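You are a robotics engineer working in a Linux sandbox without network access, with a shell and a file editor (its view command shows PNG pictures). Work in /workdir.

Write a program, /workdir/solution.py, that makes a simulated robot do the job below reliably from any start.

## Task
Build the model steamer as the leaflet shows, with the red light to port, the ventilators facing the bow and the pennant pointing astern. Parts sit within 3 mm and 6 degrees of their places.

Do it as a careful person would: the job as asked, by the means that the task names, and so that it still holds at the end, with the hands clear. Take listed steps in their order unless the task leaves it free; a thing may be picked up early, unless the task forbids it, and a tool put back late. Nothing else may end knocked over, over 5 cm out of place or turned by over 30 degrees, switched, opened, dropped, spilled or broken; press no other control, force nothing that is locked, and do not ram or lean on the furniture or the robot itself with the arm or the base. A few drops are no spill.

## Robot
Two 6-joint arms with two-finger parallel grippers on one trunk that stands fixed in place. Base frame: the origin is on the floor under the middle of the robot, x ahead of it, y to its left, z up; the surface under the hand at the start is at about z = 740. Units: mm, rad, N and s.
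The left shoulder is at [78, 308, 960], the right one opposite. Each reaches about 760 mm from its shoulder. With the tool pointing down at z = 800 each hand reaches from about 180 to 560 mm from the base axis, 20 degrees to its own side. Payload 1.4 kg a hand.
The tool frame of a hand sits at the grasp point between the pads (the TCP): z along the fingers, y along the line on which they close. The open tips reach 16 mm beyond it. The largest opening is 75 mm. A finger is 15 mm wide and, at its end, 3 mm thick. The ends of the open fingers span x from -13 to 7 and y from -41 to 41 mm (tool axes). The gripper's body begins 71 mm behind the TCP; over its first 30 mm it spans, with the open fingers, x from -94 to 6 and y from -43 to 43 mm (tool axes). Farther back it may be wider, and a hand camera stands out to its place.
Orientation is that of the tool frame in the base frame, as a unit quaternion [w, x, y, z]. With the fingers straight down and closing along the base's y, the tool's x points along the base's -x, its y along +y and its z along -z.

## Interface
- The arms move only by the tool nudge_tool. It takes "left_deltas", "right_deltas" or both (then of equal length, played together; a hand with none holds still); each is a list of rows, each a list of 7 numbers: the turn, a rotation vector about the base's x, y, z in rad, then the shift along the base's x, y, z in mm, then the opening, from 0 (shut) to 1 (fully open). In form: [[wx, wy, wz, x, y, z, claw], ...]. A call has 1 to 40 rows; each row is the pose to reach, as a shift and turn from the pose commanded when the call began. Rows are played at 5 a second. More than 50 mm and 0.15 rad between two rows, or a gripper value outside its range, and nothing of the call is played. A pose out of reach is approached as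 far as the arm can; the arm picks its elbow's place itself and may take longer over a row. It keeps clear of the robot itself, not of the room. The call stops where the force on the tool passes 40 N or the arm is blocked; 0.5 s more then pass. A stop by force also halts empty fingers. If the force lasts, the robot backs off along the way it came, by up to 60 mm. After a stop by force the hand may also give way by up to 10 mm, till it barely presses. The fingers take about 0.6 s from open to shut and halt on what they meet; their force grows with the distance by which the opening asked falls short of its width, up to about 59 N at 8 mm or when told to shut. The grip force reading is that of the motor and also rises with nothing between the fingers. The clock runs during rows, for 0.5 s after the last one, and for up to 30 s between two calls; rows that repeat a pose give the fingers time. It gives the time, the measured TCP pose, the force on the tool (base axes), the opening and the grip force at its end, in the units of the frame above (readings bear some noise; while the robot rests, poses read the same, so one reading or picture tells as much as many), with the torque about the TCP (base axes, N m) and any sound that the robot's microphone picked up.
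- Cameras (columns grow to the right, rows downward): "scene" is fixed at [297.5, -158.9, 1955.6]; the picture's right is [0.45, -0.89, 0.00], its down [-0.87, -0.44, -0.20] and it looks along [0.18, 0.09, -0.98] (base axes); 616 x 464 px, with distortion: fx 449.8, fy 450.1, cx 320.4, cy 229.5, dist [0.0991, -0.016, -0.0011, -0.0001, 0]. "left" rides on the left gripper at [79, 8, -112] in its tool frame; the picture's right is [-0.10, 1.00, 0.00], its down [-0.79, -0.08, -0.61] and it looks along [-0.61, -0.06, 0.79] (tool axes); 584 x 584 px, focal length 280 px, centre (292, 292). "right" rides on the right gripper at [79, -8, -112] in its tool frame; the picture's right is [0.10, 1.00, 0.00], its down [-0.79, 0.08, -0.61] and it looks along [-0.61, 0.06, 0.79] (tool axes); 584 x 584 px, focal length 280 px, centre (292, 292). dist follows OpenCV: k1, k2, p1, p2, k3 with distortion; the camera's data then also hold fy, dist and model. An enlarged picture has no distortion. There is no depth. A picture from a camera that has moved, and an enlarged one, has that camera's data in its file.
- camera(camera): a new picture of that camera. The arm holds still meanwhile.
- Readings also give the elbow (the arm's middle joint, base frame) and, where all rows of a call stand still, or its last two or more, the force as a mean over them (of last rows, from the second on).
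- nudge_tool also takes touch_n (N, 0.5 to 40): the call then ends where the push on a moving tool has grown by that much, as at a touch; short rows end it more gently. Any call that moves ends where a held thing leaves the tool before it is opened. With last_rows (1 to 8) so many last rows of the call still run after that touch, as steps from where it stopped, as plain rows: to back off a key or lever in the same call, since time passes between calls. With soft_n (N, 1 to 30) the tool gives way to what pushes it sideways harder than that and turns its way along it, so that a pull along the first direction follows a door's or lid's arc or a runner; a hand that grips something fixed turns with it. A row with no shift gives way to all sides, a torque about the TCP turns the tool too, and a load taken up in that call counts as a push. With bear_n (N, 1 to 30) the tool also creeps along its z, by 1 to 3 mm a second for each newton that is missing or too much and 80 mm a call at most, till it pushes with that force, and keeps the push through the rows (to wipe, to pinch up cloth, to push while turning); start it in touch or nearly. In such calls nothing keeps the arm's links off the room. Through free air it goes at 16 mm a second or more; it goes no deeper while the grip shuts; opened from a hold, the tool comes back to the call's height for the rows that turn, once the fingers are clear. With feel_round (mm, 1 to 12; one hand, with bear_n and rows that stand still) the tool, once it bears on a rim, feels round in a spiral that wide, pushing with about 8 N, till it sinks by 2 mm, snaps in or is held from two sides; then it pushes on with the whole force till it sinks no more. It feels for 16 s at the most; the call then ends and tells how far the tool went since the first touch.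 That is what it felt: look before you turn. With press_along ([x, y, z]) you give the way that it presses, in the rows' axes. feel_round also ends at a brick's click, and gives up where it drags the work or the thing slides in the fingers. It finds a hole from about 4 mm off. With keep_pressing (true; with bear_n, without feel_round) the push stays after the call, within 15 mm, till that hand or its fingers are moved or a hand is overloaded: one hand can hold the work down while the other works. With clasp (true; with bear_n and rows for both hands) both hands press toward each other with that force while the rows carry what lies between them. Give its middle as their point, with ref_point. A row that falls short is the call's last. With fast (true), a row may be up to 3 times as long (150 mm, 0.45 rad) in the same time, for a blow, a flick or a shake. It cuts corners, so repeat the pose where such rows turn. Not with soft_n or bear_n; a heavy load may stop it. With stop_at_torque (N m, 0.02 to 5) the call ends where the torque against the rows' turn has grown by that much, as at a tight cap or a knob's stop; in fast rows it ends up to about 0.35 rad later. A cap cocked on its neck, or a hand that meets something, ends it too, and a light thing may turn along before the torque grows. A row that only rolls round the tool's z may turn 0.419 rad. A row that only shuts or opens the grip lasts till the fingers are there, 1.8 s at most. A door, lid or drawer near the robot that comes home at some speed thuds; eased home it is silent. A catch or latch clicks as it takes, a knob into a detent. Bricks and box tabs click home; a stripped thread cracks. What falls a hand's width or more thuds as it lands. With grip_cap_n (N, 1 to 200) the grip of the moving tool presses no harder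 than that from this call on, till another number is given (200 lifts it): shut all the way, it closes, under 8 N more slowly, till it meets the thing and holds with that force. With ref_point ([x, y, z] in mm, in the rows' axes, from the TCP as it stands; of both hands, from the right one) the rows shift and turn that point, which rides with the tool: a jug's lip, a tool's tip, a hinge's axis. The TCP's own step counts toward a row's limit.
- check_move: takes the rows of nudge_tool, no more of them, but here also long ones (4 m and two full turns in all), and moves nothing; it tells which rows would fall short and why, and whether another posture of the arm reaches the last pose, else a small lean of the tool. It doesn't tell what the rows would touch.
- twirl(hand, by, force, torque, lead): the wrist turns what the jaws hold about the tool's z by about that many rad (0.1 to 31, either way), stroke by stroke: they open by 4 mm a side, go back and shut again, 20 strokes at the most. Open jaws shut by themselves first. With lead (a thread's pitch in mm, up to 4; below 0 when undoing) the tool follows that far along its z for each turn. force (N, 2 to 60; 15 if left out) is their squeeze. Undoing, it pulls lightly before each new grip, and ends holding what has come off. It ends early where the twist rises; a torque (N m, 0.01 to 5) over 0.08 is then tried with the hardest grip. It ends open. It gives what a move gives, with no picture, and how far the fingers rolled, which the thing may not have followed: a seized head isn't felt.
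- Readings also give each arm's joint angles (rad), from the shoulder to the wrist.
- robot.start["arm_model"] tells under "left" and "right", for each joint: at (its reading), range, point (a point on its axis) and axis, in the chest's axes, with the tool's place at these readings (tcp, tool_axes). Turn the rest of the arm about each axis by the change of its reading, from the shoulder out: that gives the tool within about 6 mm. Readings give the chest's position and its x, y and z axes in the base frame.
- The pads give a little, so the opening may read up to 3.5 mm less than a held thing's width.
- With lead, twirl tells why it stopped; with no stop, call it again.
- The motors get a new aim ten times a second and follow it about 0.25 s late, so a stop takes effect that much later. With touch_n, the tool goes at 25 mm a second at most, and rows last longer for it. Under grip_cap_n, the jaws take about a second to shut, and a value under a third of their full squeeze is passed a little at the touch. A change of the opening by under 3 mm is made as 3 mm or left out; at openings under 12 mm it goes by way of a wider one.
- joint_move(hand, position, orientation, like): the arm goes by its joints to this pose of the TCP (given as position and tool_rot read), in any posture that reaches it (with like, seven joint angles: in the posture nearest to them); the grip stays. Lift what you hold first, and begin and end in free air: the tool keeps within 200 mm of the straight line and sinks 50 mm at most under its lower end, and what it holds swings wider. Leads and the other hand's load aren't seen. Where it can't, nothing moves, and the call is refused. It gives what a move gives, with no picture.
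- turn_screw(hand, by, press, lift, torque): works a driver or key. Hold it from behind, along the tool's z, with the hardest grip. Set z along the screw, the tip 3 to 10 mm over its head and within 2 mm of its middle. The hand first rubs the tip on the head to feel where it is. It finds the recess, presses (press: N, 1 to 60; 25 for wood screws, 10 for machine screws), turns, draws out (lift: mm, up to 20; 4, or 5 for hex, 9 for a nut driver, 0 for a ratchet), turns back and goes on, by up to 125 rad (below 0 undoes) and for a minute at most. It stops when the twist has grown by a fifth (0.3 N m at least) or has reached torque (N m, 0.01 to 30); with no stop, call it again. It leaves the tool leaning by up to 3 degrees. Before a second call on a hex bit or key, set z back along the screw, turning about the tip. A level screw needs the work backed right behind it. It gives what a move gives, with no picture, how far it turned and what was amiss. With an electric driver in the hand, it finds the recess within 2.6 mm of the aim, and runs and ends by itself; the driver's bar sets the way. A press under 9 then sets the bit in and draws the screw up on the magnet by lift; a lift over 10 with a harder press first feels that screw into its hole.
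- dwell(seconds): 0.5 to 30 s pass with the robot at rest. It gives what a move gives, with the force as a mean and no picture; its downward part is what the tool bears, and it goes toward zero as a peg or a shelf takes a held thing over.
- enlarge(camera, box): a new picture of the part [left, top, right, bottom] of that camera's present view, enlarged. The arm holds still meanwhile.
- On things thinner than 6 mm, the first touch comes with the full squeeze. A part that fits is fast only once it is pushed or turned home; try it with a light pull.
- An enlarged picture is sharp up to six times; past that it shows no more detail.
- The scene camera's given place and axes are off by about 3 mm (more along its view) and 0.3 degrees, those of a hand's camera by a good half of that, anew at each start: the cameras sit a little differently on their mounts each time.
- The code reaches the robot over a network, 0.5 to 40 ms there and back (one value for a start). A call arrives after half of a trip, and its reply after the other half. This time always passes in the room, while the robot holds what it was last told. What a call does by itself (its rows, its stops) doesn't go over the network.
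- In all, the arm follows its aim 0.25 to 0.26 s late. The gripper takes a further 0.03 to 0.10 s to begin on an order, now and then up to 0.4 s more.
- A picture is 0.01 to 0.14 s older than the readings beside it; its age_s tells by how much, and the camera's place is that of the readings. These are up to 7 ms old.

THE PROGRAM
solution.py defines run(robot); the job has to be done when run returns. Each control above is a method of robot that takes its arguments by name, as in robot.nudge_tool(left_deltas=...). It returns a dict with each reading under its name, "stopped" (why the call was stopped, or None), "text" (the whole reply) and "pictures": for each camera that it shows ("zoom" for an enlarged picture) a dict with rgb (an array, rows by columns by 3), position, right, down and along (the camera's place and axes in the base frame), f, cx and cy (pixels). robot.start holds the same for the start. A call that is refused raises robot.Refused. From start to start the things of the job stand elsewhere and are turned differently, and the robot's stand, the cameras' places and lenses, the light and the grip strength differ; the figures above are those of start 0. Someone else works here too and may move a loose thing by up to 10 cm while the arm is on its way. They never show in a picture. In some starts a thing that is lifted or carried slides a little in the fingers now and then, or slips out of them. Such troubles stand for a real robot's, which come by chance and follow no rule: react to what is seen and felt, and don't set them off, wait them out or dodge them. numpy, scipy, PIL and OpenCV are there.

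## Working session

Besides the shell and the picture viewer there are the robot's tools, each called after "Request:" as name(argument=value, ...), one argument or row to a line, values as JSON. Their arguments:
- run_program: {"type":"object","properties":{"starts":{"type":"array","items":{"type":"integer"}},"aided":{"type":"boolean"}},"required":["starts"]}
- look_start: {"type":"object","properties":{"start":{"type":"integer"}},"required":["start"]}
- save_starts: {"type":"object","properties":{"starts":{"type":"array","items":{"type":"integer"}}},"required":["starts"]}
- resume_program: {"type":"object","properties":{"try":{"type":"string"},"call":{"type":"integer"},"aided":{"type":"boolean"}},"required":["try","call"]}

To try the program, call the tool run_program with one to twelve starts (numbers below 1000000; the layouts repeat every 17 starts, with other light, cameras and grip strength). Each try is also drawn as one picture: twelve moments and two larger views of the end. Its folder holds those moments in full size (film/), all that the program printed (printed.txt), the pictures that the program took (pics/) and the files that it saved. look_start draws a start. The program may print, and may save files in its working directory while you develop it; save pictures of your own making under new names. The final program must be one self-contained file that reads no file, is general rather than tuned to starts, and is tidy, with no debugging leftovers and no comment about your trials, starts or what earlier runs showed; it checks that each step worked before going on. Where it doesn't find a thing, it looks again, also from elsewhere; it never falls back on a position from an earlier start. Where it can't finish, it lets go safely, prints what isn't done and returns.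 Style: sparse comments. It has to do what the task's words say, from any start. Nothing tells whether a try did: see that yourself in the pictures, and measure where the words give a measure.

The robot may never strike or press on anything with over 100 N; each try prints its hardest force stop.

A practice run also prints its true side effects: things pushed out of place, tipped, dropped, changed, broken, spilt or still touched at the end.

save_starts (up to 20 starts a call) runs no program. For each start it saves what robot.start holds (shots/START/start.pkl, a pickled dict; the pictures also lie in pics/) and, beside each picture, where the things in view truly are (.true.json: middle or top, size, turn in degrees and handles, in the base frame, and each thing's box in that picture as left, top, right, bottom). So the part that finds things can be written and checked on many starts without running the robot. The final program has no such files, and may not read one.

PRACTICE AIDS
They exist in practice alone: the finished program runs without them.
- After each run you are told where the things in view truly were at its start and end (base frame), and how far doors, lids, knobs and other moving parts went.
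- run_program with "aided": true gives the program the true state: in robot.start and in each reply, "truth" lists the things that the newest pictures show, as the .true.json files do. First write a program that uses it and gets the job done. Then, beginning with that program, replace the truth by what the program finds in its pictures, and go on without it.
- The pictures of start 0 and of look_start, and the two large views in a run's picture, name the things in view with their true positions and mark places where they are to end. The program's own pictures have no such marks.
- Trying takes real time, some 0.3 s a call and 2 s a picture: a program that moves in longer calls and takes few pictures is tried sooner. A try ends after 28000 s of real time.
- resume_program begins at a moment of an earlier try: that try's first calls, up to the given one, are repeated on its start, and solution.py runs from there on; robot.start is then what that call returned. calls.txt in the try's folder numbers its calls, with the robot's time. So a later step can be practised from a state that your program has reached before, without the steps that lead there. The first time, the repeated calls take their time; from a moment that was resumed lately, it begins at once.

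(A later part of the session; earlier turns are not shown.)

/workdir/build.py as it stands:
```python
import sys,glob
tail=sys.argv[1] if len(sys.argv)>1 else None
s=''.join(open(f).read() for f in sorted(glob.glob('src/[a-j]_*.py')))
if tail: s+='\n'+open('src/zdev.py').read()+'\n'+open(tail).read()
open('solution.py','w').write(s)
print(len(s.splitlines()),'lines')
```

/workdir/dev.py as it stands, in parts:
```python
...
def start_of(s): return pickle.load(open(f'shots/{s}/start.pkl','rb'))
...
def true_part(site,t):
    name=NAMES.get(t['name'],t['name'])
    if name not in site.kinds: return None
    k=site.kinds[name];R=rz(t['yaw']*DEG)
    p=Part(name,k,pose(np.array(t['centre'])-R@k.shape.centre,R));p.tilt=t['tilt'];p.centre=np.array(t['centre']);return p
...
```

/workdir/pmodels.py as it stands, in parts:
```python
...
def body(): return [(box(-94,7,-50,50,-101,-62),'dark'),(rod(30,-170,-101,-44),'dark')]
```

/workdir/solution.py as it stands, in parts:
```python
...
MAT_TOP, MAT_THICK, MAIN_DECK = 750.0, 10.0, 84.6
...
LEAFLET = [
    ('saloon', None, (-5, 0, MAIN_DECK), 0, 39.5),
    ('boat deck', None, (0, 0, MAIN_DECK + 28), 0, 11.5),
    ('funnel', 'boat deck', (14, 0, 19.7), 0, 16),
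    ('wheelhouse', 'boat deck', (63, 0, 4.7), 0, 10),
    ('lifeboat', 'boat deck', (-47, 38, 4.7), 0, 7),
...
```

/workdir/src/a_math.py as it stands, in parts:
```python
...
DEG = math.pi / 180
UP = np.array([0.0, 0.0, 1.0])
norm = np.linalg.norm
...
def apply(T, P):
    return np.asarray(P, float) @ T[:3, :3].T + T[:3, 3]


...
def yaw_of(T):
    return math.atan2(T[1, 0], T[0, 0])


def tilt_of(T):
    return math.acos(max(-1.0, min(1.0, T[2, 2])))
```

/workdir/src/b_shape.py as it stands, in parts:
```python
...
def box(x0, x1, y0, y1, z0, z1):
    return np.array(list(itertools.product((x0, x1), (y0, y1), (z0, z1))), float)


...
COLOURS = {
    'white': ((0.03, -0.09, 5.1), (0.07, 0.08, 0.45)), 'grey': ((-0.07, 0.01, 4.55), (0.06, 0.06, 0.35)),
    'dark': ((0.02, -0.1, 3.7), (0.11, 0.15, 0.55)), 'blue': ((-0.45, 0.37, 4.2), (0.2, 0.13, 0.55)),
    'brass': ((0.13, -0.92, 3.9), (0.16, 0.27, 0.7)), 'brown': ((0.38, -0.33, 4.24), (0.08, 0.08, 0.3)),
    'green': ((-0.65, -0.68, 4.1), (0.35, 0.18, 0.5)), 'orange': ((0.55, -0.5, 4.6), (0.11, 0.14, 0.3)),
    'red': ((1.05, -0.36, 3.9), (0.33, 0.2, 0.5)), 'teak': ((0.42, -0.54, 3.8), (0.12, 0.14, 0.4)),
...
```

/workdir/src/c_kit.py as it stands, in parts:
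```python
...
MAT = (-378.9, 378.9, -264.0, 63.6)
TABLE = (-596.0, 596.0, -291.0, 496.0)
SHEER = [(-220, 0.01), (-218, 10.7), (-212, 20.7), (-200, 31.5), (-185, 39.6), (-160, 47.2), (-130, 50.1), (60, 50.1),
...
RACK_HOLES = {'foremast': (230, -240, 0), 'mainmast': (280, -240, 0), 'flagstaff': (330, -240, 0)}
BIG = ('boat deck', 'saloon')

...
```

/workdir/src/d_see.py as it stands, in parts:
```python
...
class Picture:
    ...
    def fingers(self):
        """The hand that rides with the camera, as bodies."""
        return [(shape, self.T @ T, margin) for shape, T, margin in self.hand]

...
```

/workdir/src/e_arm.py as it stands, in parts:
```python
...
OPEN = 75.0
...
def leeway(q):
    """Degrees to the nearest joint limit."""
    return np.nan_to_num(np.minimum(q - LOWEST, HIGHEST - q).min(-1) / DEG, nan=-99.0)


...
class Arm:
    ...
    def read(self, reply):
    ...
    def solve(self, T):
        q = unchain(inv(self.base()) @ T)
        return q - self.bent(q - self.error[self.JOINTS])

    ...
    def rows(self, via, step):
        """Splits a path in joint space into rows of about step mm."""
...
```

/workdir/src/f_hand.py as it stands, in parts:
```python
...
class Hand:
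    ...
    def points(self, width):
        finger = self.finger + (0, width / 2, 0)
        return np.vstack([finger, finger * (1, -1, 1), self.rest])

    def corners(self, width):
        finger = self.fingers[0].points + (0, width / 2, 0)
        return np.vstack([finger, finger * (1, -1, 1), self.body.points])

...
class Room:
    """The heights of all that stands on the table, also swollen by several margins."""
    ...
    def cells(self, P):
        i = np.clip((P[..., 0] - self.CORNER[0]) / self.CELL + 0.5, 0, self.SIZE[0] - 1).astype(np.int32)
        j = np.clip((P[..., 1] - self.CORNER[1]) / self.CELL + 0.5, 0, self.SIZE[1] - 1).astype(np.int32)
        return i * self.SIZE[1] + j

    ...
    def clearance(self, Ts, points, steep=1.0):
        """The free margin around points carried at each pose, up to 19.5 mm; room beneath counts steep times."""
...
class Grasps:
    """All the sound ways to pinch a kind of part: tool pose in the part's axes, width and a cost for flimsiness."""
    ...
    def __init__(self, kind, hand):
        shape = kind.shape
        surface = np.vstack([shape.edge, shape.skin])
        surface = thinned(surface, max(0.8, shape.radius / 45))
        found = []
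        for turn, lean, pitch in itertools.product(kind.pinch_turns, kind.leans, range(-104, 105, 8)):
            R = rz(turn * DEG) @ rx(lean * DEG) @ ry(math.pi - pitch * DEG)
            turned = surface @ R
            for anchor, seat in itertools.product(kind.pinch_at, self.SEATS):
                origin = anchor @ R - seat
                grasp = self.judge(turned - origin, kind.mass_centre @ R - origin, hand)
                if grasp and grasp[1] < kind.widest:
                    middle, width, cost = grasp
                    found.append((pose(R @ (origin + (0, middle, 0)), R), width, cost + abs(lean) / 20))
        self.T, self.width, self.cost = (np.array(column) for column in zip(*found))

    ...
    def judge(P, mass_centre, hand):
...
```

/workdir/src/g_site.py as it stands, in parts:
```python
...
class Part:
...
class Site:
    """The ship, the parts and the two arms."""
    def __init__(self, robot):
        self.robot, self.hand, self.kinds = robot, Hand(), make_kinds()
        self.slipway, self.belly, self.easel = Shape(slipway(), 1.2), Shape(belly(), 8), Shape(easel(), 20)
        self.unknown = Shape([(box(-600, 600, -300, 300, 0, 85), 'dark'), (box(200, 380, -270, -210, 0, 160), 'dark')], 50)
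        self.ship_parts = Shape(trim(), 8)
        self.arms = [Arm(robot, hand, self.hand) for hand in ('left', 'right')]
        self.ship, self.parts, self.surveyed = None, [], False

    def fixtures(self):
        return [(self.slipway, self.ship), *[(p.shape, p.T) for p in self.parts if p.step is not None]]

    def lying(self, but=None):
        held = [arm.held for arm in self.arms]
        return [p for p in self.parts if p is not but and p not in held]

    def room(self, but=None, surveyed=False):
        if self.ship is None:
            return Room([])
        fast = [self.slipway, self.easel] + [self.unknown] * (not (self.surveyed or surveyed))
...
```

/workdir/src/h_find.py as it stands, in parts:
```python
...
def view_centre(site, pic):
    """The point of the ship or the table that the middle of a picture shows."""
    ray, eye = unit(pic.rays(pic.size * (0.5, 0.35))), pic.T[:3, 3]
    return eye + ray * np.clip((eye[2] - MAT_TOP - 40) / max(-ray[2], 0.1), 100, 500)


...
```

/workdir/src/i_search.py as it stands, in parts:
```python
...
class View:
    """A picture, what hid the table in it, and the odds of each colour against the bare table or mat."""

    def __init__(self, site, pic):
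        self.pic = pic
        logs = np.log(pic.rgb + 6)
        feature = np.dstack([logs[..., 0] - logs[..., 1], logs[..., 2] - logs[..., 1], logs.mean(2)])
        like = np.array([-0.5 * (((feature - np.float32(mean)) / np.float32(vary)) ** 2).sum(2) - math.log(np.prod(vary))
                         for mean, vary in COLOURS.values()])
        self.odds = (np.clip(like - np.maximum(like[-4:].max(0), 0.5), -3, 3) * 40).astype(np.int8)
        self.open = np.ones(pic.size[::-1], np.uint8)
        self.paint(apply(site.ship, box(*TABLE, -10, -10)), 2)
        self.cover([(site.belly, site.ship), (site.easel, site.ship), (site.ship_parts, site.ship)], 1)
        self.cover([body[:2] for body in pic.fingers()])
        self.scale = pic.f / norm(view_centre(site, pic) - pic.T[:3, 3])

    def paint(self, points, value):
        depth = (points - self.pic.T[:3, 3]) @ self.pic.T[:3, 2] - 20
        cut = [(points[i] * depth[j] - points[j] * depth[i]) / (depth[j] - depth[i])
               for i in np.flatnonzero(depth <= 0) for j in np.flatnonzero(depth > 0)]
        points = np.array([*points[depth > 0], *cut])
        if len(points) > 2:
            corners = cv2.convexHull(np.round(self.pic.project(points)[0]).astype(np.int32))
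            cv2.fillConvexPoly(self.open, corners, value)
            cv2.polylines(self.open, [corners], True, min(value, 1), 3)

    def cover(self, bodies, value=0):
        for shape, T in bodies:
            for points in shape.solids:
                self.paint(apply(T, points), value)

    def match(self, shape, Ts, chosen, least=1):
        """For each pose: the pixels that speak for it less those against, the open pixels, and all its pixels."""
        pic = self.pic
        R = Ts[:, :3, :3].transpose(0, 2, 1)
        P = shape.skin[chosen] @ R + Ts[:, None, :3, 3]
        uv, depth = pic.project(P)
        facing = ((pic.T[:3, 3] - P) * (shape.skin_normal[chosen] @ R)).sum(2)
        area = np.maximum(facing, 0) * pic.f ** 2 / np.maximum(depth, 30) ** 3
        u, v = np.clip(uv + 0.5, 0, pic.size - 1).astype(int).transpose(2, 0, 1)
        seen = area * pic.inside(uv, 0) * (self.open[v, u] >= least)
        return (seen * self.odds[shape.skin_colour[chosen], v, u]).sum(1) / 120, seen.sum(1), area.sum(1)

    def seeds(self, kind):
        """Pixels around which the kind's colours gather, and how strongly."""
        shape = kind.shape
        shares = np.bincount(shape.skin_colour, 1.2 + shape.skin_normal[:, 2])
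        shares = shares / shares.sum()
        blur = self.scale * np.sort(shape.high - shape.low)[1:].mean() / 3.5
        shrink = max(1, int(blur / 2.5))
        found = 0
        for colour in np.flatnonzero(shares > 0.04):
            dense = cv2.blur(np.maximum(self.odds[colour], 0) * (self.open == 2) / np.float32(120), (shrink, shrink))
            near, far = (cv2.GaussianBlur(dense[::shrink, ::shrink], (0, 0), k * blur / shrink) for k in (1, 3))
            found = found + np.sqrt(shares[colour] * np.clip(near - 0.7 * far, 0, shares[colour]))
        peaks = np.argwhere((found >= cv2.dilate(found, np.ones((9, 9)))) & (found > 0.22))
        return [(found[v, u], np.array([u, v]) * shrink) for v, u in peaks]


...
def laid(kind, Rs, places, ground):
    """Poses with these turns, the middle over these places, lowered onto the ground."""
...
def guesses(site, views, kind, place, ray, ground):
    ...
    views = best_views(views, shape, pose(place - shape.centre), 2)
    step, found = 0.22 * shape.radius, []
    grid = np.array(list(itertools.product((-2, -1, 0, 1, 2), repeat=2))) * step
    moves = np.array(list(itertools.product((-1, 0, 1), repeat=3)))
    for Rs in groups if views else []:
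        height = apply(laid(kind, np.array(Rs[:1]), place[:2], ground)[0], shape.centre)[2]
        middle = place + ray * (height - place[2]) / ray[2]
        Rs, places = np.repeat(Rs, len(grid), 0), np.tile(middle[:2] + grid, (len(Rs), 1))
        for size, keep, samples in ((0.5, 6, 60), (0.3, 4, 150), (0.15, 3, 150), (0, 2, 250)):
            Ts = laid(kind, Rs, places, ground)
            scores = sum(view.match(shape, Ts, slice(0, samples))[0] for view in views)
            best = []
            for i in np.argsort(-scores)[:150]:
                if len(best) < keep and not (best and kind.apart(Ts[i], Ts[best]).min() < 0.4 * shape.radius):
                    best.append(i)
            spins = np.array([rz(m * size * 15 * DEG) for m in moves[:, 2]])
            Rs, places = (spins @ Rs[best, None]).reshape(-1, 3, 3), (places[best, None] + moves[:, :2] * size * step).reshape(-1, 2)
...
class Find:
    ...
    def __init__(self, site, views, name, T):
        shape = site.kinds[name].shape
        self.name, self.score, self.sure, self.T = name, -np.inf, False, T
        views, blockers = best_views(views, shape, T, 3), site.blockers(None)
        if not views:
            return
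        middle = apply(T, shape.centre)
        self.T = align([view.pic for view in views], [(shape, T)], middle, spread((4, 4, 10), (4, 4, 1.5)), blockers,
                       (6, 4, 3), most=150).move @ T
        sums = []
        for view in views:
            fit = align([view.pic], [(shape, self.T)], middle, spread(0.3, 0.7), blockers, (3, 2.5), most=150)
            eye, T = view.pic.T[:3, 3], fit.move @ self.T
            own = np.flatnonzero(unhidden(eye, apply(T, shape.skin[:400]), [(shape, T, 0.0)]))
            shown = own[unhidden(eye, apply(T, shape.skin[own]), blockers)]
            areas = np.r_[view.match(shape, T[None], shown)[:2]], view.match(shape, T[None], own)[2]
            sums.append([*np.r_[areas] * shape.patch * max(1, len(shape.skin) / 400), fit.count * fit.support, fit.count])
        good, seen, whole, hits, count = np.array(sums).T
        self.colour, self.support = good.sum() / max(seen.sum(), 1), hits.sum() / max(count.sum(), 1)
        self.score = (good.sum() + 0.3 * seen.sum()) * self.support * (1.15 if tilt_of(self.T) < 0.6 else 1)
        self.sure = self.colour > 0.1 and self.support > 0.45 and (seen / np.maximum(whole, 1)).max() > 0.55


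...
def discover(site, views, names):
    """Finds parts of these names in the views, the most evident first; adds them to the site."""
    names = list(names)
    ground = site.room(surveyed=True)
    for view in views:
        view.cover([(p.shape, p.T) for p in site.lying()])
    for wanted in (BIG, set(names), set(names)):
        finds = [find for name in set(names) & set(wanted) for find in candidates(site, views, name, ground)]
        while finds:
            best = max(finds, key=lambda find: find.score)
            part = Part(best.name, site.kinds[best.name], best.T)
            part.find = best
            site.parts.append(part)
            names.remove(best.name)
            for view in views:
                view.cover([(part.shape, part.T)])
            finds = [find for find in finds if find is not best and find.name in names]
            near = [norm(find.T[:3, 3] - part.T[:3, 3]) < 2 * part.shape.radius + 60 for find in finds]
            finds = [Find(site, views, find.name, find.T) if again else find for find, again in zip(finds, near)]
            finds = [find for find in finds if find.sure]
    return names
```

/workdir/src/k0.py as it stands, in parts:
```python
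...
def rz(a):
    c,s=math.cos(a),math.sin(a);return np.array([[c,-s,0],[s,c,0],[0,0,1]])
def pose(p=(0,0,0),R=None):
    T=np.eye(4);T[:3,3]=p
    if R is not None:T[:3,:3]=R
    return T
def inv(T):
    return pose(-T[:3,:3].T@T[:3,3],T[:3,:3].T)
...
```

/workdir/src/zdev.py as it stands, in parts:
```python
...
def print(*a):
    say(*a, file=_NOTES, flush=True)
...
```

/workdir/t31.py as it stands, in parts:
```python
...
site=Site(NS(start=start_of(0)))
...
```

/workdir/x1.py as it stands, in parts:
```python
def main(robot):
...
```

View /workdir/v/a.png

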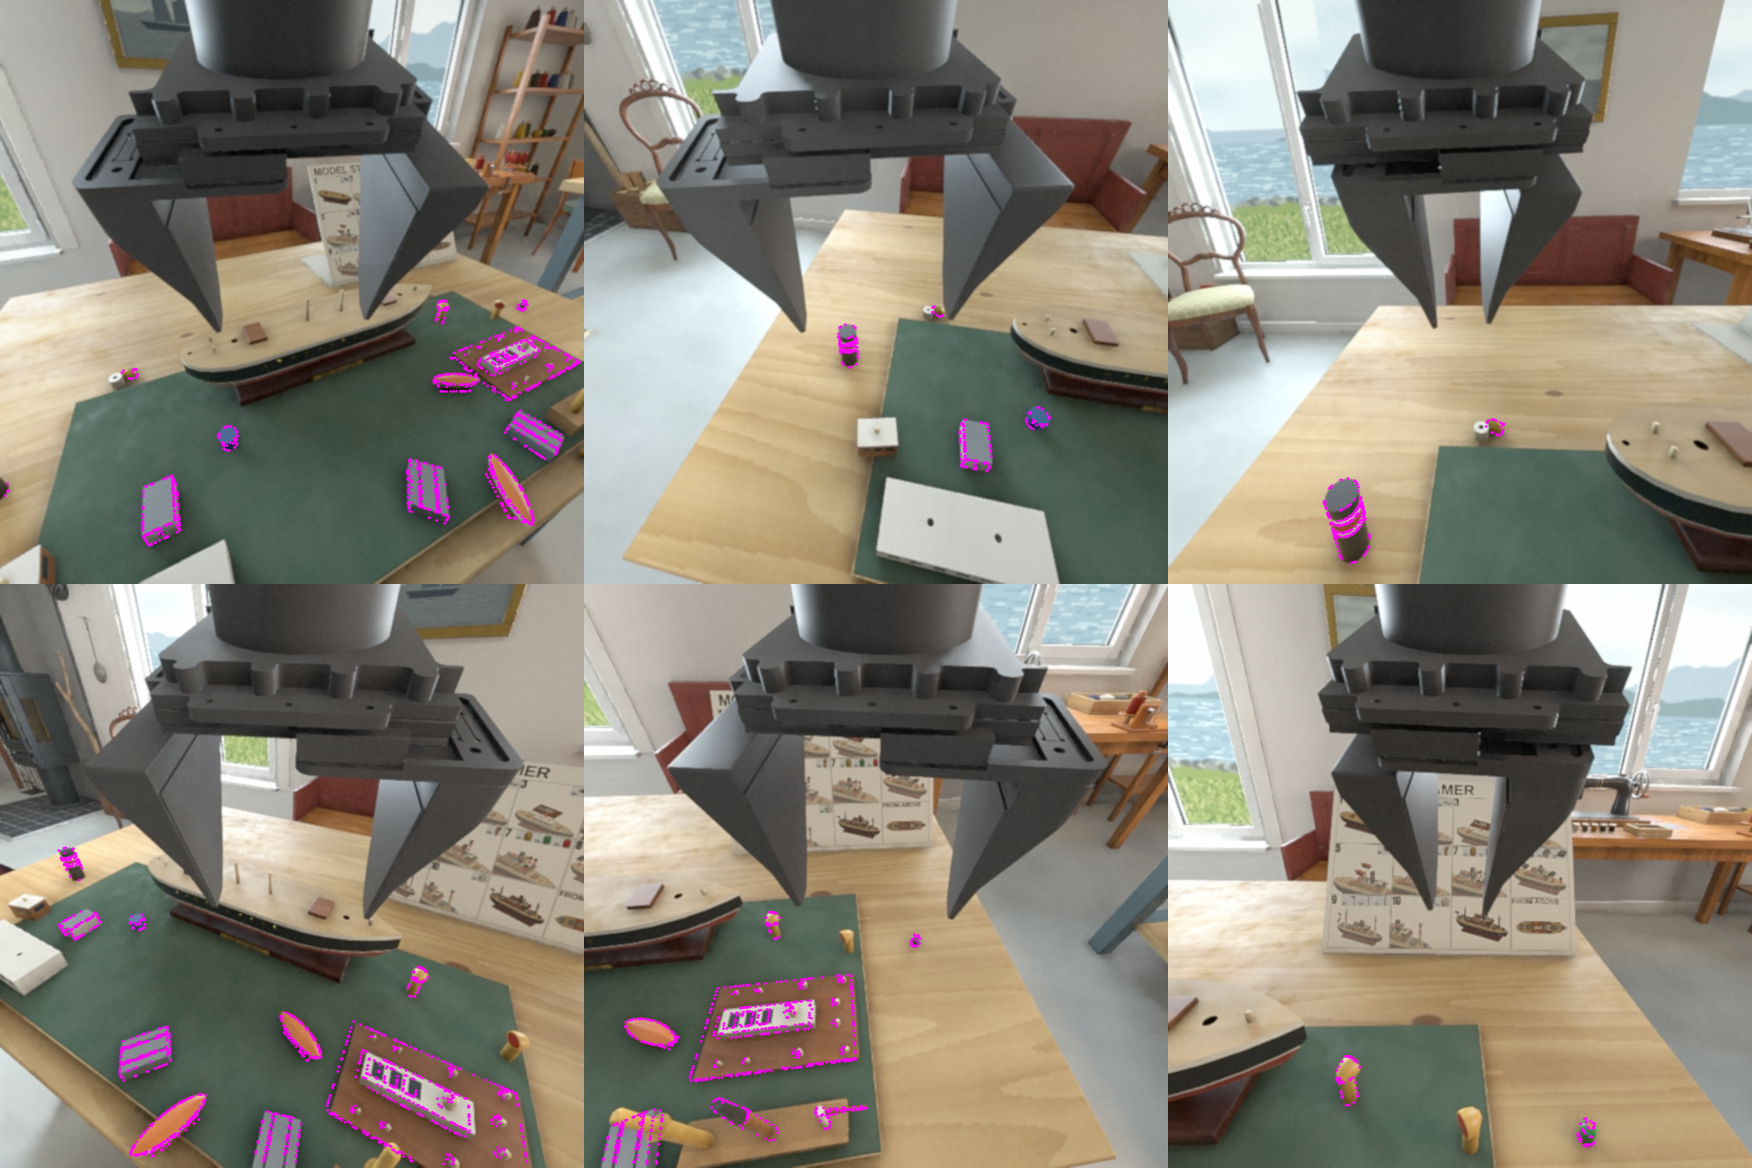

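```bash
cd /workdir && python3 - <<'EOF'
s=open('src/i_search.py').read()
a=s.index("        logs = np.log");b=s.index("    def paint")
s=s[:a]+'''        self.scale = pic.f / norm(view_centre(site, pic) - pic.T[:3, 3])
        self.open = np.ones(pic.size[::-1], np.uint8)
        self.paint(apply(site.ship, box(*TABLE, -10, -10)), self.ON_TABLE)
        self.paint(apply(site.ship, box(*MAT, 0, 0)), self.ON_MAT)
        self.cover([(site.belly, site.ship), (site.easel, site.ship), (site.ship_parts, site.ship)], self.ELSEWHERE)
        self.cover([body[:2] for body in pic.fingers()])
        logs = np.log(pic.rgb + 6)
        feature = np.dstack([logs[..., 0] - logs[..., 1], logs[..., 2] - logs[..., 1], logs.mean(2)])
        casts = np.vstack([np.zeros((300, 3)), *[feature[::6, ::6][self.open[::6, ::6] == where] - COLOURS[colour][0]
                                                 for where, colour in ((self.ON_TABLE, 'wood'), (self.ON_MAT, 'mat'))]])
        feature -= np.clip(np.median(casts[norm(casts[:, :2], axis=1) < 0.17], 0), -0.15, 0.15).astype(np.float32)
        like = np.array([-0.5 * (((feature - np.float32(mean)) / np.float32(vary)) ** 2).sum(2) - math.log(np.prod(vary))
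                         for mean, vary in COLOURS.values()])
        like[-2] -= np.where(self.open == self.ON_TABLE, 1, 20)
        self.odds = (np.clip(like - np.maximum(like[-4:].max(0), 0.5), -3, 3) * 40).astype(np.int8)

'''+s[b:]
s=s.replace('''against the bare table or mat."""
''','''against the bare table or mat."""

    HIDDEN, ELSEWHERE, ON_TABLE, ON_MAT = range(4)
''')
s=s.replace("            cv2.polylines(self.open, [corners], True, min(value, 1), 3)\n","            cv2.polylines(self.open, [corners], True, value, 3)\n")
s=s.replace("def cover(self, bodies, value=0)","def cover(self, bodies, value=HIDDEN)")
s=s.replace("(self.open == 2)","(self.open >= self.ON_TABLE)").replace("chosen, least=1)","chosen)").replace("(self.open[v, u] >= least)","(self.open[v, u] != self.HIDDEN)")
s=s.replace('''blockers,
                       (6, 4, 3), most=150)''','''blockers,
                       (14, 10, 7, 5, 4, 3)[0 if shape.radius > 50 else 2:], most=150)''')
s=s.replace("((0.5, 6, 60), (0.3, 4, 150), (0.15, 3, 150), (0, 2, 250))","((0.5, 6, 80), (0.3, 4, 250), (0.2, 3, 400), (0.1, 3, 400), (0, 2, 400))")
s=s.replace("(1.15 if tilt_of(self.T) < 0.6 else 1)","(1 + 0.25 * self.T[2, 2])")
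s=s.replace("for wanted in (BIG, set(names), set(names)):","for wanted in (BIG, set(names), set(names)):")
open('src/i_search.py','w').write(s)
s=open('src/c_kit.py').read()
s=s.replace("BIG = ('boat deck', 'saloon')","BIG = ('boat deck', 'saloon', *RACK_HOLES)").replace("TABLE = (-596.0, 596.0, -291.0, 496.0)","TABLE = (-594.0, 594.0, -289.0, 494.0)")
open('src/c_kit.py','w').write(s)
EOF
export OMP_NUM_THREADS=1 OPENBLAS_NUM_THREADS=1; (python3 t31.py 0 1 2 3 4 5 6 7 8 > o1.txt &  python3 t31.py 9 10 11 12 13 14 15 16 > o2.txt; wait); cat o1.txt o2.txt | grep -v "^saloon" | grep -E "START|<<|sup 0.[0-5]"
```

```text
START 0 missing ['mainmast', 'lamp'] 2+22s
  binnacle     col 0.48 sup 0.48 sc   1306  [-0.15  0.23 -0.36] yaw 0 tilt 3/0
START 1 missing [] 3+26s
  ventilator   col 0.61 sup 0.48 sc   2525  [-1.41 -0.21 -0.48] yaw -117 tilt 3/0 <<<<
START 2 missing [] 3+26s
START 3 missing [] 3+20s
START 4 missing ['lamp'] 2+21s
  ventilator   col 0.57 sup 0.48 sc   3562  [ 1.57 -0.62 -0.83] yaw -54 tilt 4/0 <<<<
START 5 missing [] 3+26s
  flagstaff    col 0.53 sup 0.88 sc   2358  [-0.11 -0.3  -1.09] yaw 180 tilt 1/1 <<<<
START 6 missing ['green light', 'mainmast'] 3+28s
START 7 missing ['red light', 'foremast'] 3+27s
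  ventilator   col 0.28 sup 0.56 sc   2424  [-0.07  0.05  0.82] yaw 2 tilt 1/0
START 8 missing ['red light', 'lamp'] 3+26s
START 9 missing [] 3+25s
  wheelhouse   col 0.69 sup 0.63 sc   8254  [ 2.21 -0.15 -3.69] yaw -0 tilt 3/0 <<<<
  ventilator   col 0.53 sup 0.58 sc   3406  [ 1.36 -0.67 -0.28] yaw -21 tilt 3/0 <<<<
START 10 missing [] 3+30s
START 11 missing [] 3+24s
  ventilator   col 0.30 sup 0.58 sc    920  [ 0.16 -0.74 -0.93] yaw -5 tilt 1/0
START 12 missing [] 3+21s
START 13 missing ['foremast'] 2+21s
  mainmast     col 0.56 sup 0.48 sc   2165  [ 340.98 -367.72  824.66] tilt 1
START 14 missing [] 3+27s
  funnel       col 0.21 sup 0.48 sc   2224  [19.4  -0.66  1.6 ] yaw 0 tilt 175/0 <<<<
START 15 missing [] 3+27s
START 16 missing ['green light', 'mainmast'] 3+27s
  foremast     col 0.43 sup 0.46 sc   1047  [-2.21 -0.66  0.73] yaw 0 tilt 5/0
```

```bash
cd /workdir && git init -q 2>/dev/null
mv src/k0.py ./k0_old.py
sed -i 's/\[a-j\]_/[a-y]_/' build.py dev.py
python3 - <<'EOF'
s=open('src/f_hand.py').read()
old=s[s.index("            for anchor, seat in itertools"):s.index("        self.T, self.width")]
new='''            sound = []
            for anchor, seat in itertools.product(kind.pinch_at, self.SEATS):
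                origin = anchor @ R - seat
                grasp = self.judge(turned - origin, kind.mass_centre @ R - origin, hand)
                if grasp and grasp[1] < kind.widest:
                    middle, width, cost = grasp
                    sound.append((pose(R @ (origin + (0, middle, 0)), R), width, cost + abs(lean) / 20))
            likings = [(0, 0, 0), 0.15 * UP, UP, -0.3 * R[:, 2]] if sound else []
            found += [sound[i] for i in {np.argmin([cost - T[:3, 3] @ liking for T, _, cost in sound]) for liking in likings}]
'''
s=s.replace(old,new)
open('src/f_hand.py','w').write(s)
s=open('src/g_site.py').read()
s=s.replace('''        self.ship, self.parts, self.surveyed = None, [], False
''','''        self.ship, self.parts, self.surveyed = None, [], False
        self.grasps = {name: Grasps(kind, self.hand) for name, kind in self.kinds.items()}

    def carrier(self, step):
        """The shape and the pose of what a step's part sits on."""
        name = LEAFLET[step][1]
        return next(((p.shape, p.T) for p in self.parts if p.name == name), (self.slipway, self.ship))

    def seat(self, step):
        _, _, offset, turn, _ = LEAFLET[step]
        return self.carrier(step)[1] @ pose(offset, rz(turn * DEG))
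''')
open('src/g_site.py','w').write(s)
EOF
cat > src/j_plan.py <<'EOF'


# ---------------------------------------------------------------- choosing the hand, the grasp and where to change grasp

BACK = 45.0
HOVER = 22.0


class Station:
    """A pose in which a part can stay, how far it slides into it, and the cost of each arm and grasp there."""

    def __init__(self, T, lead=0.0, toll=0.0, step=None):
        self.T, self.lead, self.toll, self.step = T, lead, toll, step
        self.exact, self.cost, self.turn, self.free = False, None, None, None


class Move:
    def __init__(self, part, arm, grasps, index, start, goal, cost):
        self.part, self.arm, self.goal, self.cost = part, arm, goal, cost
        self.grasp, self.width = grasps.T[index[1]], grasps.width[index[1]]
        self.start_turn, self.goal_turn = (part.kind.same[s.turn[index]] for s in (start, goal))
        self.start_opening, self.goal_opening = (min(OPEN, self.width + np.clip(s.free[index] + 1.5, 5, 18))
                                                 for s in (start, goal))
        self.lead = start.lead


def reach_cost(arm, Ts, rise):
    """How awkward these tool poses are, with the ways to them along the fingers and from above."""
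    q = arm.solve(Ts)
    spare = leeway(q)
    ok = spare > 1.5
    near = Ts[ok]
    for others in (near @ pose((0, 0, -BACK)), pose((0, 0, rise)) @ near):
        spare[ok] = np.minimum(spare[ok], leeway(arm.solve(others)) + 1)
    camera = Ts[..., 2, :3] @ arm.mount[:3, 3]
    cramped = np.hypot(Ts[..., 0, 3] - arm.foot[0, 3], Ts[..., 1, 3] - arm.foot[1, 3]) < 170
    cost = (np.maximum(0, 10 - spare) / 5) ** 2 + (np.maximum(0, 80 - camera) / 60) ** 2 + (1 + Ts[..., 2, 2])
    return np.where((spare > 1.5) & ~cramped, cost, np.inf)


def rate(site, part, station, room=None):
    """Fills in a station's costs; without the room, only the level under the part counts as an obstacle."""
    grasps = site.grasps[part.name]
    Ts = (station.T @ part.kind.same)[:, None] @ grasps.T
    costs = np.array([reach_cost(arm, Ts, station.lead + HOVER) for arm in site.arms])
    free, widths = np.zeros(Ts.shape[:2]), np.ceil(grasps.width / 2) * 2
    floor = MAT_TOP - MAT_THICK if room else apply(station.T, part.kind.rim)[:, 2].min()
    for width in np.unique(widths):
        wanted = np.isfinite(costs.min(0)) & (widths == width)
        some = Ts[wanted]
        clear = 3 * ((some[:, 2, :3] @ site.hand.corners(width + 3).T).min(1, initial=1e3) + some[:, 2, 3] - floor)
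        for back in (0, 15, BACK) if room else ():
            i = np.flatnonzero(clear > 1)
            clear[i] = np.minimum(clear[i], 0.1 * back + room.clearance(some[i] @ pose((0, 0, -back)), site.hand.points(width + 3), 3))
        free[wanted] = clear
    costs += np.where(free > 1, (np.maximum(0, 11 - free) / 3.5) ** 2, np.inf)
    station.cost, station.turn, station.exact = costs.min(1), costs.argmin(1), room is not None
    station.free = free[station.turn, np.arange(len(widths))]


def stopovers(site, part, room, seat):
    """Places where a part can be set down and taken again."""
    kind, found = part.kind, []
    turns = [pose(R=rz(a * DEG)) for a in range(0, 360, 30)]
    own = turns[:max(1, 12 // len(kind.same))]
    if part.name in RACK_HOLES:
        holes = [(site.ship @ pose(RACK_HOLES[name]), 20, name) for name in RACK_HOLES]
        holes += [(site.seat(k), row[4], row[0]) for k, row in enumerate(LEAFLET) if row[0] in RACK_HOLES]
        for T, lead, name in holes:
            empty = room.heights.ravel()[room.cells(T[:3, 3])] < T[2, 3] + lead + 5
            if empty and (name != 'flagstaff' or part.name == name):
                found += [Station(T @ turn, lead, 0 if name == part.name else 1) for turn in own]
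        lying = [rest for rest in kind.rests if abs(rest[2, 2]) < 0.3 and abs(rest[2, 0]) < 0.3 + kind.round]
        poses, toll = [turn @ rest for rest in lying[:1 if kind.round else 2] for turn in turns], 4
    else:
        poses, toll = own, 0
    cell = 50
    x, y = np.indices(room.SIZE) * room.CELL + room.CORNER[:, None, None]
    X, Y, _ = apply(inv(site.ship), np.dstack([x, y, 0 * x])).transpose(2, 0, 1)
    on_table = (X > TABLE[0]) & (X < TABLE[1]) & (Y > TABLE[2]) & (Y < TABLE[3])
    size = norm((apply(poses[0], kind.rim) - apply(poses[0], kind.shape.centre))[:, :2], axis=1).max()
    spots = []
    for z in (MAT_TOP, MAT_TOP - MAT_THICK):
        flat = (np.abs(room.heights - z) < 0.5) & on_table
        spare = cv2.distanceTransform(flat.astype(np.uint8), cv2.DIST_L2, 5) * room.CELL - size
        spare[(Y > 0) | (np.abs(X) > 480)] = 0
        spots += [(min(spare[i, j], 50), x[i, j], y[i, j], z) for i, j in np.argwhere(spare[::6, ::6] > 8) * 6]
    chosen = []
    for spare, *place in sorted(spots, reverse=True):
        if all(math.dist(place, other) > cell for other in chosen):
            chosen.append(place)
            found += [Station(pose(place - apply(T, kind.shape.centre) * (1, 1, 0)) @ T, 0, toll + ((50 - spare) / 35) ** 2)
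                      for T in poses]
    return found


def lead_of(site, part):
    """How far a part has to rise to come free."""
    if part.name in RACK_HOLES and tilt_of(part.T) < 0.5:
        return 22.0
    return 3.0


def plan(site, part, step, patience=0.0):
    """The first move on the cheapest way of a part to its seat."""
    room, grasps = site.room(but=part), site.grasps[part.name]
    start, seat = Station(part.T, lead_of(site, part)), Station(site.seat(step), LEAFLET[step][4], step=step)
    for station in (start, seat):
        rate(site, part, station, room)
    stations, toll = [seat], 5 + patience
    if (start.cost + grasps.cost + seat.cost).min() > start.cost.min() + seat.cost.min() + 2 * grasps.cost.min() + toll:
        stations += stopovers(site, part, room, seat)
        for station in stations[1:]:
            rate(site, part, station)
    for _ in range(40):
        costs = np.array([station.cost for station in stations])
        tolls = np.array([toll + station.toll for station in stations])
        value = np.r_[0, np.full(len(stations) - 1, np.inf)]
        for _ in range(4):
            onward = costs + value[:, None, None] + grasps.cost
            value[1:] = (costs + onward.min(0)).min((1, 2))[1:] + tolls[1:]
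        chain, here = [], start
        while here is not seat and len(chain) < 5:
            total = here.cost + onward
            k, *index = np.unravel_index(total.argmin(), total.shape)
            chain.append((stations[k], tuple(index), total.min()))
            here = stations[k]
        rough = [station for station, _, _ in chain if not station.exact]
        if not rough or np.isinf(chain[0][2]):
            break
        for station in rough:
            rate(site, part, station, room)
    goal, index, total = chain[0]
    if np.isinf(total) or not goal.exact:
        return None
    move = Move(part, site.arms[index[0]], grasps, index, start, goal, total)
    move.chain = chain
    return move
EOF
cat > t34.py <<'EOF'
from dev import *
t=time.time();site=Site(NS(start=start_of(0)));print('init',time.time()-t,{n:len(g.T) for n,g in site.grasps.items()})
TR=pickle.load(open('truth.pkl','rb'))
def setup(s):
    V=pickle.load(open(f'views/{s}.pkl','rb'));site.ship=V['true'];site.surveyed=True
    site.parts=[p for p in (true_part(site,t) for t in TR[s]) if p]
    for p in site.parts:
        if p.tilt>60:
            R=rz(yaw_of(p.T))@[r for r in p.kind.rests if abs(r[2,2])<.5][0][:3,:3]
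            p.T=laid(p.kind,R[None],p.centre[:2],site.room(but=p) if 0 else Room([(site.slipway,site.ship)]))[0]
    have=[p.name for p in site.parts]
    for n,h in RACK_HOLES.items():
        if n not in have: site.parts.append(Part(n,site.kinds[n],site.ship@pose(h)))
        for p in site.parts:
            if p.name==n: p.T=site.ship@pose(h)
    if 'lamp' not in have: site.parts.append(Part('lamp',site.kinds['lamp'],site.ship@pose((-390,80,-10))))
def describe(m):
    G=m.grasp;a=m.arm
    T0=m.part.T@m.start_turn@G;T1=m.goal.T@m.goal_turn@G
    return f"{a.hand[0]} w{m.width:.0f} tilt {180-tilt_of(T0)/DEG:.0f}>{180-tilt_of(T1)/DEG:.0f} lee {leeway(a.solve(T0)):.0f}/{leeway(a.solve(T1)):.0f} open +{m.start_opening-m.width:.0f}/+{m.goal_opening-m.width:.0f} c{m.cost:.1f}"+('' if m.goal.step is not None else f' ->{apply(inv(site.ship),m.goal.T[:3,3]).round()}t{tilt_of(m.goal.T)/DEG:.0f}')
if __name__=='__main__':
  for s in map(int,sys.argv[1:]):
    setup(s);print('START',s)
    for step,row in enumerate(LEAFLET):
        t=time.time();out=[]
        for n in range(5):
            ms=[m for m in (plan(site,p,step) for p in site.parts if p.name==row[0] and p.step is None) if m]
            if not ms: out.append('NO PLAN');break
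            m=min(ms,key=lambda m:m.cost);out.append(describe(m));m.part.T=m.goal.T
            if m.goal.step is not None: m.part.step=step;break
        if not ms:
            p=[p for p in site.parts if p.name==row[0] and p.step is None]
            if p: p[0].T=site.seat(step);p[0].step=step
        print(f' {row[0]:12s} {time.time()-t:4.1f}s',' | '.join(out))
EOF
export OMP_NUM_THREADS=1 OPENBLAS_NUM_THREADS=1; (python3 t34.py 0 > o1.txt 2>&1 &  python3 t34.py 8 > o2.txt 2>&1; wait); cat o1.txt o2.txt
```

```text
init 7.380430698394775 {'saloon': 446, 'boat deck': 62, 'funnel': 65, 'wheelhouse': 124, 'lifeboat': 938, 'ventilator': 1556, 'binnacle': 74, 'green light': 73, 'red light': 73, 'capstan': 66, 'stern cabin': 121, 'hatch cover': 124, 'flagstaff': 914, 'mainmast': 70, 'foremast': 73, 'lamp': 68}
START 0
 saloon        0.1s r w58 tilt 41>41 lee 33/24 open +17/+17 c2.7
 boat deck     0.1s NO PLAN
 funnel        0.1s l w26 tilt 56>56 lee 22/23 open +18/+18 c5.3
 wheelhouse    0.5s l w30 tilt 8>8 lee 23/22 open +18/+18 c13.7 ->[-297. -106.    0.]t0 | r w30 tilt 48>48 lee 19/66 open +18/+5 c8.4
 lifeboat      2.0s NO PLAN
 lifeboat      0.1s r w20 tilt 26>26 lee 54/20 open +18/+9 c2.3
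 ventilator    3.0s r w18 tilt 56>56 lee 52/18 open +18/+6 c9.1
 ventilator    0.1s r w15 tilt 40>40 lee 55/58 open +18/+14 c2.1
 binnacle      0.4s l w15 tilt 0>0 lee 23/19 open +18/+18 c10.6 ->[-117. -115.    0.]t0 | r w15 tilt 32>32 lee 51/35 open +13/+6 c4.9
 red light     0.3s NO PLAN
 green light   0.1s r w13 tilt 24>24 lee 19/41 open +13/+6 c4.3
 capstan       0.4s l w22 tilt 32>32 lee 14/67 open +17/+14 c8.1 ->[-117. -115.    0.]t0 | r w22 tilt 16>16 lee 24/19 open +14/+9 c1.7
 stern cabin   0.0s l w28 tilt 32>32 lee 57/37 open +18/+14 c1.0
 hatch cover   0.1s l w46 tilt 56>56 lee 24/15 open +13/+6 c8.4
 hatch cover   0.0s NO PLAN
 flagstaff     5.5s r w6 tilt 40>40 lee 22/10 open +18/+18 c19.4 ->[ 330. -240.    0.]t0 | r w6 tilt 56>56 lee 24/29 open +18/+18 c13.7 ->[-148.    0.   65.]t0 | l w6 tilt 40>40 lee 31/22 open +18/+18 c2.3
 mainmast      0.1s r w10 tilt 48>48 lee 27/28 open +14/+18 c3.0
 foremast      0.1s r w10 tilt 32>32 lee 43/14 open +18/+12 c0.6
 lamp          0.4s l w18 tilt 32>32 lee 17/61 open +14/+15 c10.8 ->[-198. -106.    0.]t0 | r w18 tilt 32>32 lee 25/36 open +15/+6 c4.6
init 7.407383441925049 {'saloon': 446, 'boat deck': 62, 'funnel': 65, 'wheelhouse': 124, 'lifeboat': 938, 'ventilator': 1556, 'binnacle': 74, 'green light': 73, 'red light': 73, 'capstan': 66, 'stern cabin': 121, 'hatch cover': 124, 'flagstaff': 914, 'mainmast': 70, 'foremast': 73, 'lamp': 68}
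START 8
 saloon        0.1s NO PLAN
 boat deck     0.0s NO PLAN
 funnel        0.1s l w26 tilt 48>48 lee 39/20 open +15/+7 c5.0
 wheelhouse    0.5s l w30 tilt 8>8 lee 35/13 open +18/+18 c13.7 ->[-107. -129.    0.]t0 | r w30 tilt 48>48 lee 25/29 open +18/+5 c8.4
 lifeboat      0.1s NO PLAN
 lifeboat      0.1s l w20 tilt 21>21 lee 11/8 open +13/+9 c2.7
 ventilator    5.0s NO PLAN
 ventilator    2.5s r w18 tilt 56>56 lee 30/27 open +18/+9 c6.7
 binnacle      0.1s NO PLAN
 red light     0.0s NO PLAN
 green light   0.1s r w13 tilt 40>40 lee 30/35 open +13/+6 c5.7
 capstan       0.4s l w22 tilt 16>16 lee 16/20 open +14/+18 c8.3 ->[ -26. -111.    0.]t0 | r w22 tilt 32>32 lee 14/23 open +14/+9 c2.3
 stern cabin   0.0s l w28 tilt 32>32 lee 54/28 open +18/+14 c1.0
 hatch cover   0.1s NO PLAN
 hatch cover   0.0s NO PLAN
 flagstaff     2.6s NO PLAN
 mainmast      0.9s l w10 tilt 56>56 lee 33/38 open +9/+18 c6.1
 foremast      0.1s r w7 tilt 48>48 lee 24/27 open +18/+18 c3.4
 lamp          0.5s l w18 tilt 48>48 lee 22/12 open +10/+14 c15.7 ->[199. -93.   0.]t0 | r w18 tilt 48>48 lee 48/40 open +14/+6 c6.9
```

```bash
cd /workdir && cat > t35.py <<'EOF'
from t34 import *
def why(s,step):
    setup(s)
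    for k in range(step):
        p=[p for p in site.parts if p.name==LEAFLET[k][0] and p.step is None][0];p.T=site.seat(k);p.step=k
    part=[p for p in site.parts if p.name==LEAFLET[step][0] and p.step is None][0]
    g=site.grasps[part.name];room=site.room(but=part)
    print('==',s,part.name,step)
    for nm,T,lead in(('start',part.T,3),('seat',site.seat(step),LEAFLET[step][4])):
        Ts=(T@part.kind.same)[:,None]@g.T
        for arm in site.arms:
            c=reach_cost(arm,Ts,lead+HOVER);i=np.argwhere(np.isfinite(c));rows=[]
            for a,b in i[::max(1,len(i)//1500)]:
                pts=site.hand.points(g.width[b]+3)
                cl=[room.clearance(Ts[a,b][None]@pose((0,0,-k)),pts,3)[0] for k in(0,15,45)]
                Tt=Ts[a,b];rows.append((min(cl),cl,round(180-tilt_of(Tt)/DEG),round(math.atan2(-Tt[1,0],-Tt[0,0])/DEG),round(Tt[2,1],2),round(g.width[b]),g.T[b][:3,3].round(),round(c[a,b],1),round(g.cost[b],1)))
            rows.sort(key=lambda r:-r[0])
            print(' ',nm,arm.hand,len(i),'free',sum(r[0]>1 for r in rows))
            for r in rows[:3]: print('     ',np.array(r[1]),*r[2:])
if __name__=='__main__':
    for s,step in eval(sys.argv[1]): why(s,step)
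EOF
python3 t35.py "((0,1),(0,4),(0,9),(0,14),(8,0),(8,13))"
```

```text
init 6.30413556098938 {'saloon': 446, 'boat deck': 62, 'funnel': 65, 'wheelhouse': 124, 'lifeboat': 938, 'ventilator': 1556, 'binnacle': 74, 'green light': 73, 'red light': 73, 'capstan': 66, 'stern cabin': 121, 'hatch cover': 124, 'flagstaff': 914, 'mainmast': 70, 'foremast': 73, 'lamp': 68}
== 0 boat deck 1
  start left 0 free 0
  start right 44 free 42
      [19.5 19.5 19.5] 32 -90 0.0 26 [19.  0. 34.] 0.2 3.5
      [19.5 19.5 19.5] 32 -90 0.0 26 [15.  0. 31.] 0.2 1.0
      [19.5 19.5 19.5] 24 -90 0.0 26 [14.  0. 31.] 0.1 0.7
  seat left 1 free 0
      [-103.28  -95.46  -60.04] 80 -90 0.0 26 [10.  0. 26.] 6.1 2.2
  seat right 5 free 3
      [19.5 19.5 19.5] 48 -90 0.0 26 [20.  0. 33.] 2.8 1.9
      [12.   19.41 19.5 ] 64 90 0.0 26 [18. -0. 27.] 4.6 1.5
      [ 4.05 19.5  19.5 ] 56 -90 0.0 26 [24.  0. 33.] 1.0 2.3
== 0 lifeboat 4
  start left 535 free 129
      [19.5 19.5 19.5] 16 -101 0.0 20 [ 4.  0. 27.] 0.4 0.5
      [19.5 19.5 19.5] 8 -101 0.0 20 [ 2.  0. 28.] 0.0 0.5
      [19.5 19.5 19.5] 0 -101 0.0 20 [ 0.  0. 28.] 0.0 0.5
  start right 374 free 107
      [19.5 19.5 19.5] 0 79 0.0 20 [ 0.  0. 28.] 0.0 0.5
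      [19.5 19.5 19.5] 8 79 0.0 20 [-1.  0. 28.] 0.0 0.5
      [19.5 19.5 19.5] 16 79 0.0 20 [-3.  0. 28.] 0.0 0.5
  seat left 242 free 5
      [ 4.5  7.5 19.5] 58 -117 0.34 20 [-10.  -2.  23.] 2.2 1.7
      [ 4.5   5.52 19.5 ] 66 -125 0.34 20 [-11.  -2.  21.] 3.2 1.6
      [ 4.5  7.5 19.5] 51 69 -0.34 20 [ 9.  2. 23.] 1.8 1.5
  seat right 278 free 1
      [1.5 4.5 7.5] 72 28 -0.17 65 [ -0. -11.  20.] 4.6 3.3
      [-3.94  3.   12.  ] 34 98 -0.5 23 [-2.  4. 20.] 0.2 3.3
      [-10.75  -5.31  12.  ] 43 100 -0.64 24 [-2.  7. 21.] 0.3 3.9
== 0 red light 9
  start left 0 free 0
  start right 211 free 21
      [13.58 19.5  19.5 ] 24 -12 0.0 13 [-4.  0. 22.] 0.7 0.7
      [13.58 19.5  19.5 ] 24 3 0.0 13 [-4.  0. 22.] 1.1 0.7
      [12.26 19.5  19.5 ] 32 -27 0.0 13 [-6.  0. 21.] 0.3 0.7
  seat left 105 free 0
      [-121.9  -118.7  -112.48] 80 0 0.0 13 [-12.   0.  14.] 6.8 0.8
      [-125.02 -121.82 -115.6 ] 80 0 0.0 13 [-8.  0. 12.] 8.2 0.4
      [-130.9  -127.7  -121.48] 80 0 0.0 13 [-12.   0.  11.] 6.7 0.6
  seat right 216 free 8
      [ 1.5  3.  19.5] 56 75 0.0 13 [-10.   0.  18.] 2.3 0.8
      [ 1.5  3.  12. ] 56 75 0.0 13 [-7.  0. 16.] 2.3 0.4
      [ 1.5  3.  19.5] 64 75 0.0 13 [-11.   0.  17.] 3.4 0.8
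== 0 hatch cover 14
  start left 58 free 20
      [19.5 19.5 19.5] 0 -83 0.0 46 [ 0.  0. 24.] 0.0 0.4
      [19.5 19.5 19.5] 8 -83 0.0 46 [-1.  0. 24.] 0.0 0.4
      [19.5 19.5 19.5] 16 -83 0.0 46 [-3.  0. 24.] 0.0 0.4
  start right 72 free 24
      [19.5 19.5 19.5] 16 -83 0.0 46 [ 4.  0. 23.] 0.4 0.3
      [19.5 19.5 19.5] 8 -83 0.0 46 [ 2.  0. 24.] 1.5 0.4
      [19.5 19.5 19.5] 16 7 0.0 34 [ 0.  4. 23.] 0.7 0.3
  seat left 4 free 0
      [-120.83  -71.88  -56.26] 80 0 0.0 34 [ -0. -12.  15.] 8.6 0.3
      [-141.25  -81.3   -75.7 ] 88 0 0.0 34 [ -0. -12.  13.] 7.7 0.3
      [-159.92  -99.72  -96.03] 96 180 0.0 34 [ -0. -12.  11.] 11.4 0.3
  seat right 17 free 0
      [-69.35 -28.24   4.5 ] 24 0 0.0 34 [-0. -4. 23.] 0.1 0.4
      [-73.19 -38.72   4.5 ] 40 0 0.0 34 [-0. -7. 22.] 0.8 0.4
      [-75.06 -44.95   4.5 ] 48 0 0.0 34 [-0. -9. 20.] 1.4 0.3
== 8 saloon 0
  start left 423 free 167
      [19.5 19.5 19.5] 32 -90 0.0 56 [ 7.  0. 26.] 0.2 0.2
      [19.5 19.5 19.5] 32 -90 0.0 56 [32. -0. 26.] 0.2 0.3
      [19.5 19.5 19.5] 24 -90 0.0 56 [ 5.  0. 27.] 0.1 0.2
  start right 90 free 2
      [16.32 19.5  19.5 ] 48 98 -0.12 58 [-34.   1.  24.] 2.7 0.9
      [ 4.93 19.5  19.5 ] 50 105 -0.24 60 [-34.   2.  24.] 1.4 2.0
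      [-4.3 19.5 19.5] 44 106 -0.34 61 [-32.   3.  25.] 1.6 3.2
  seat left 36 free 0
      [-2.28 19.5  19.5 ] 31 81 -0.34 61 [30.  4. 26.] 1.3 2.5
      [-3.98 19.5  19.5 ] 44 -106 0.34 61 [-32.  -3.  25.] 2.1 2.5
      [-4.5 19.5 19.5] 51 -111 0.34 61 [-34.  -3.  24.] 1.4 2.4
  seat right 38 free 0
      [-27.99  -4.35  19.5 ] 58 117 -0.34 61 [-10.   3.  23.] 2.9 2.4
      [-42.09  -4.4   19.5 ] 58 117 -0.34 61 [-35.   3.  23.] 2.2 2.8
      [-45.81 -22.17  11.07] 58 117 -0.34 62 [-4.  1. 17.] 3.7 1.6
== 8 hatch cover 13
  start left 48 free 11
      [12.17 19.5  19.5 ] 40 -75 0.0 46 [-7.  0. 22.] 0.8 0.4
      [12.  12.  19.5] 32 -165 0.0 34 [ 0.  7. 22.] 0.2 0.3
      [12.   12.   16.76] 24 -165 0.0 34 [ 0.  5. 23.] 0.1 0.3
  start right 77 free 16
      [19.5 19.5 19.5] 16 15 0.0 34 [ 0.  4. 23.] 0.2 0.3
      [19.5 19.5 19.5] 8 15 0.0 34 [ 0.  2. 24.] 0.0 0.3
      [17.96 19.5  19.5 ] 24 105 0.0 46 [ 5.  0. 23.] 0.1 0.3
  seat left 16 free 1
      [ 1.5  4.5 12. ] 32 0 0.0 34 [-0. -6. 22.] 0.3 0.4
      [ 0.32  4.5  12.  ] 40 0 0.0 34 [-0. -7. 22.] 0.8 0.4
      [-8.94  4.5   7.5 ] 56 0 0.0 34 [ -0. -10.  19.] 2.3 0.3
  seat right 6 free 0
      [-65.14   3.     7.5 ] 80 0 0.0 34 [ -0. -12.  15.] 6.1 0.3
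      [-84.64  -0.59   2.55] 88 0 0.0 34 [ -0. -12.  13.] 7.6 0.3
      [-105.18  -64.77  -74.18] 96 180 0.0 34 [ -0. -12.  11.] 9.1 0.3
```

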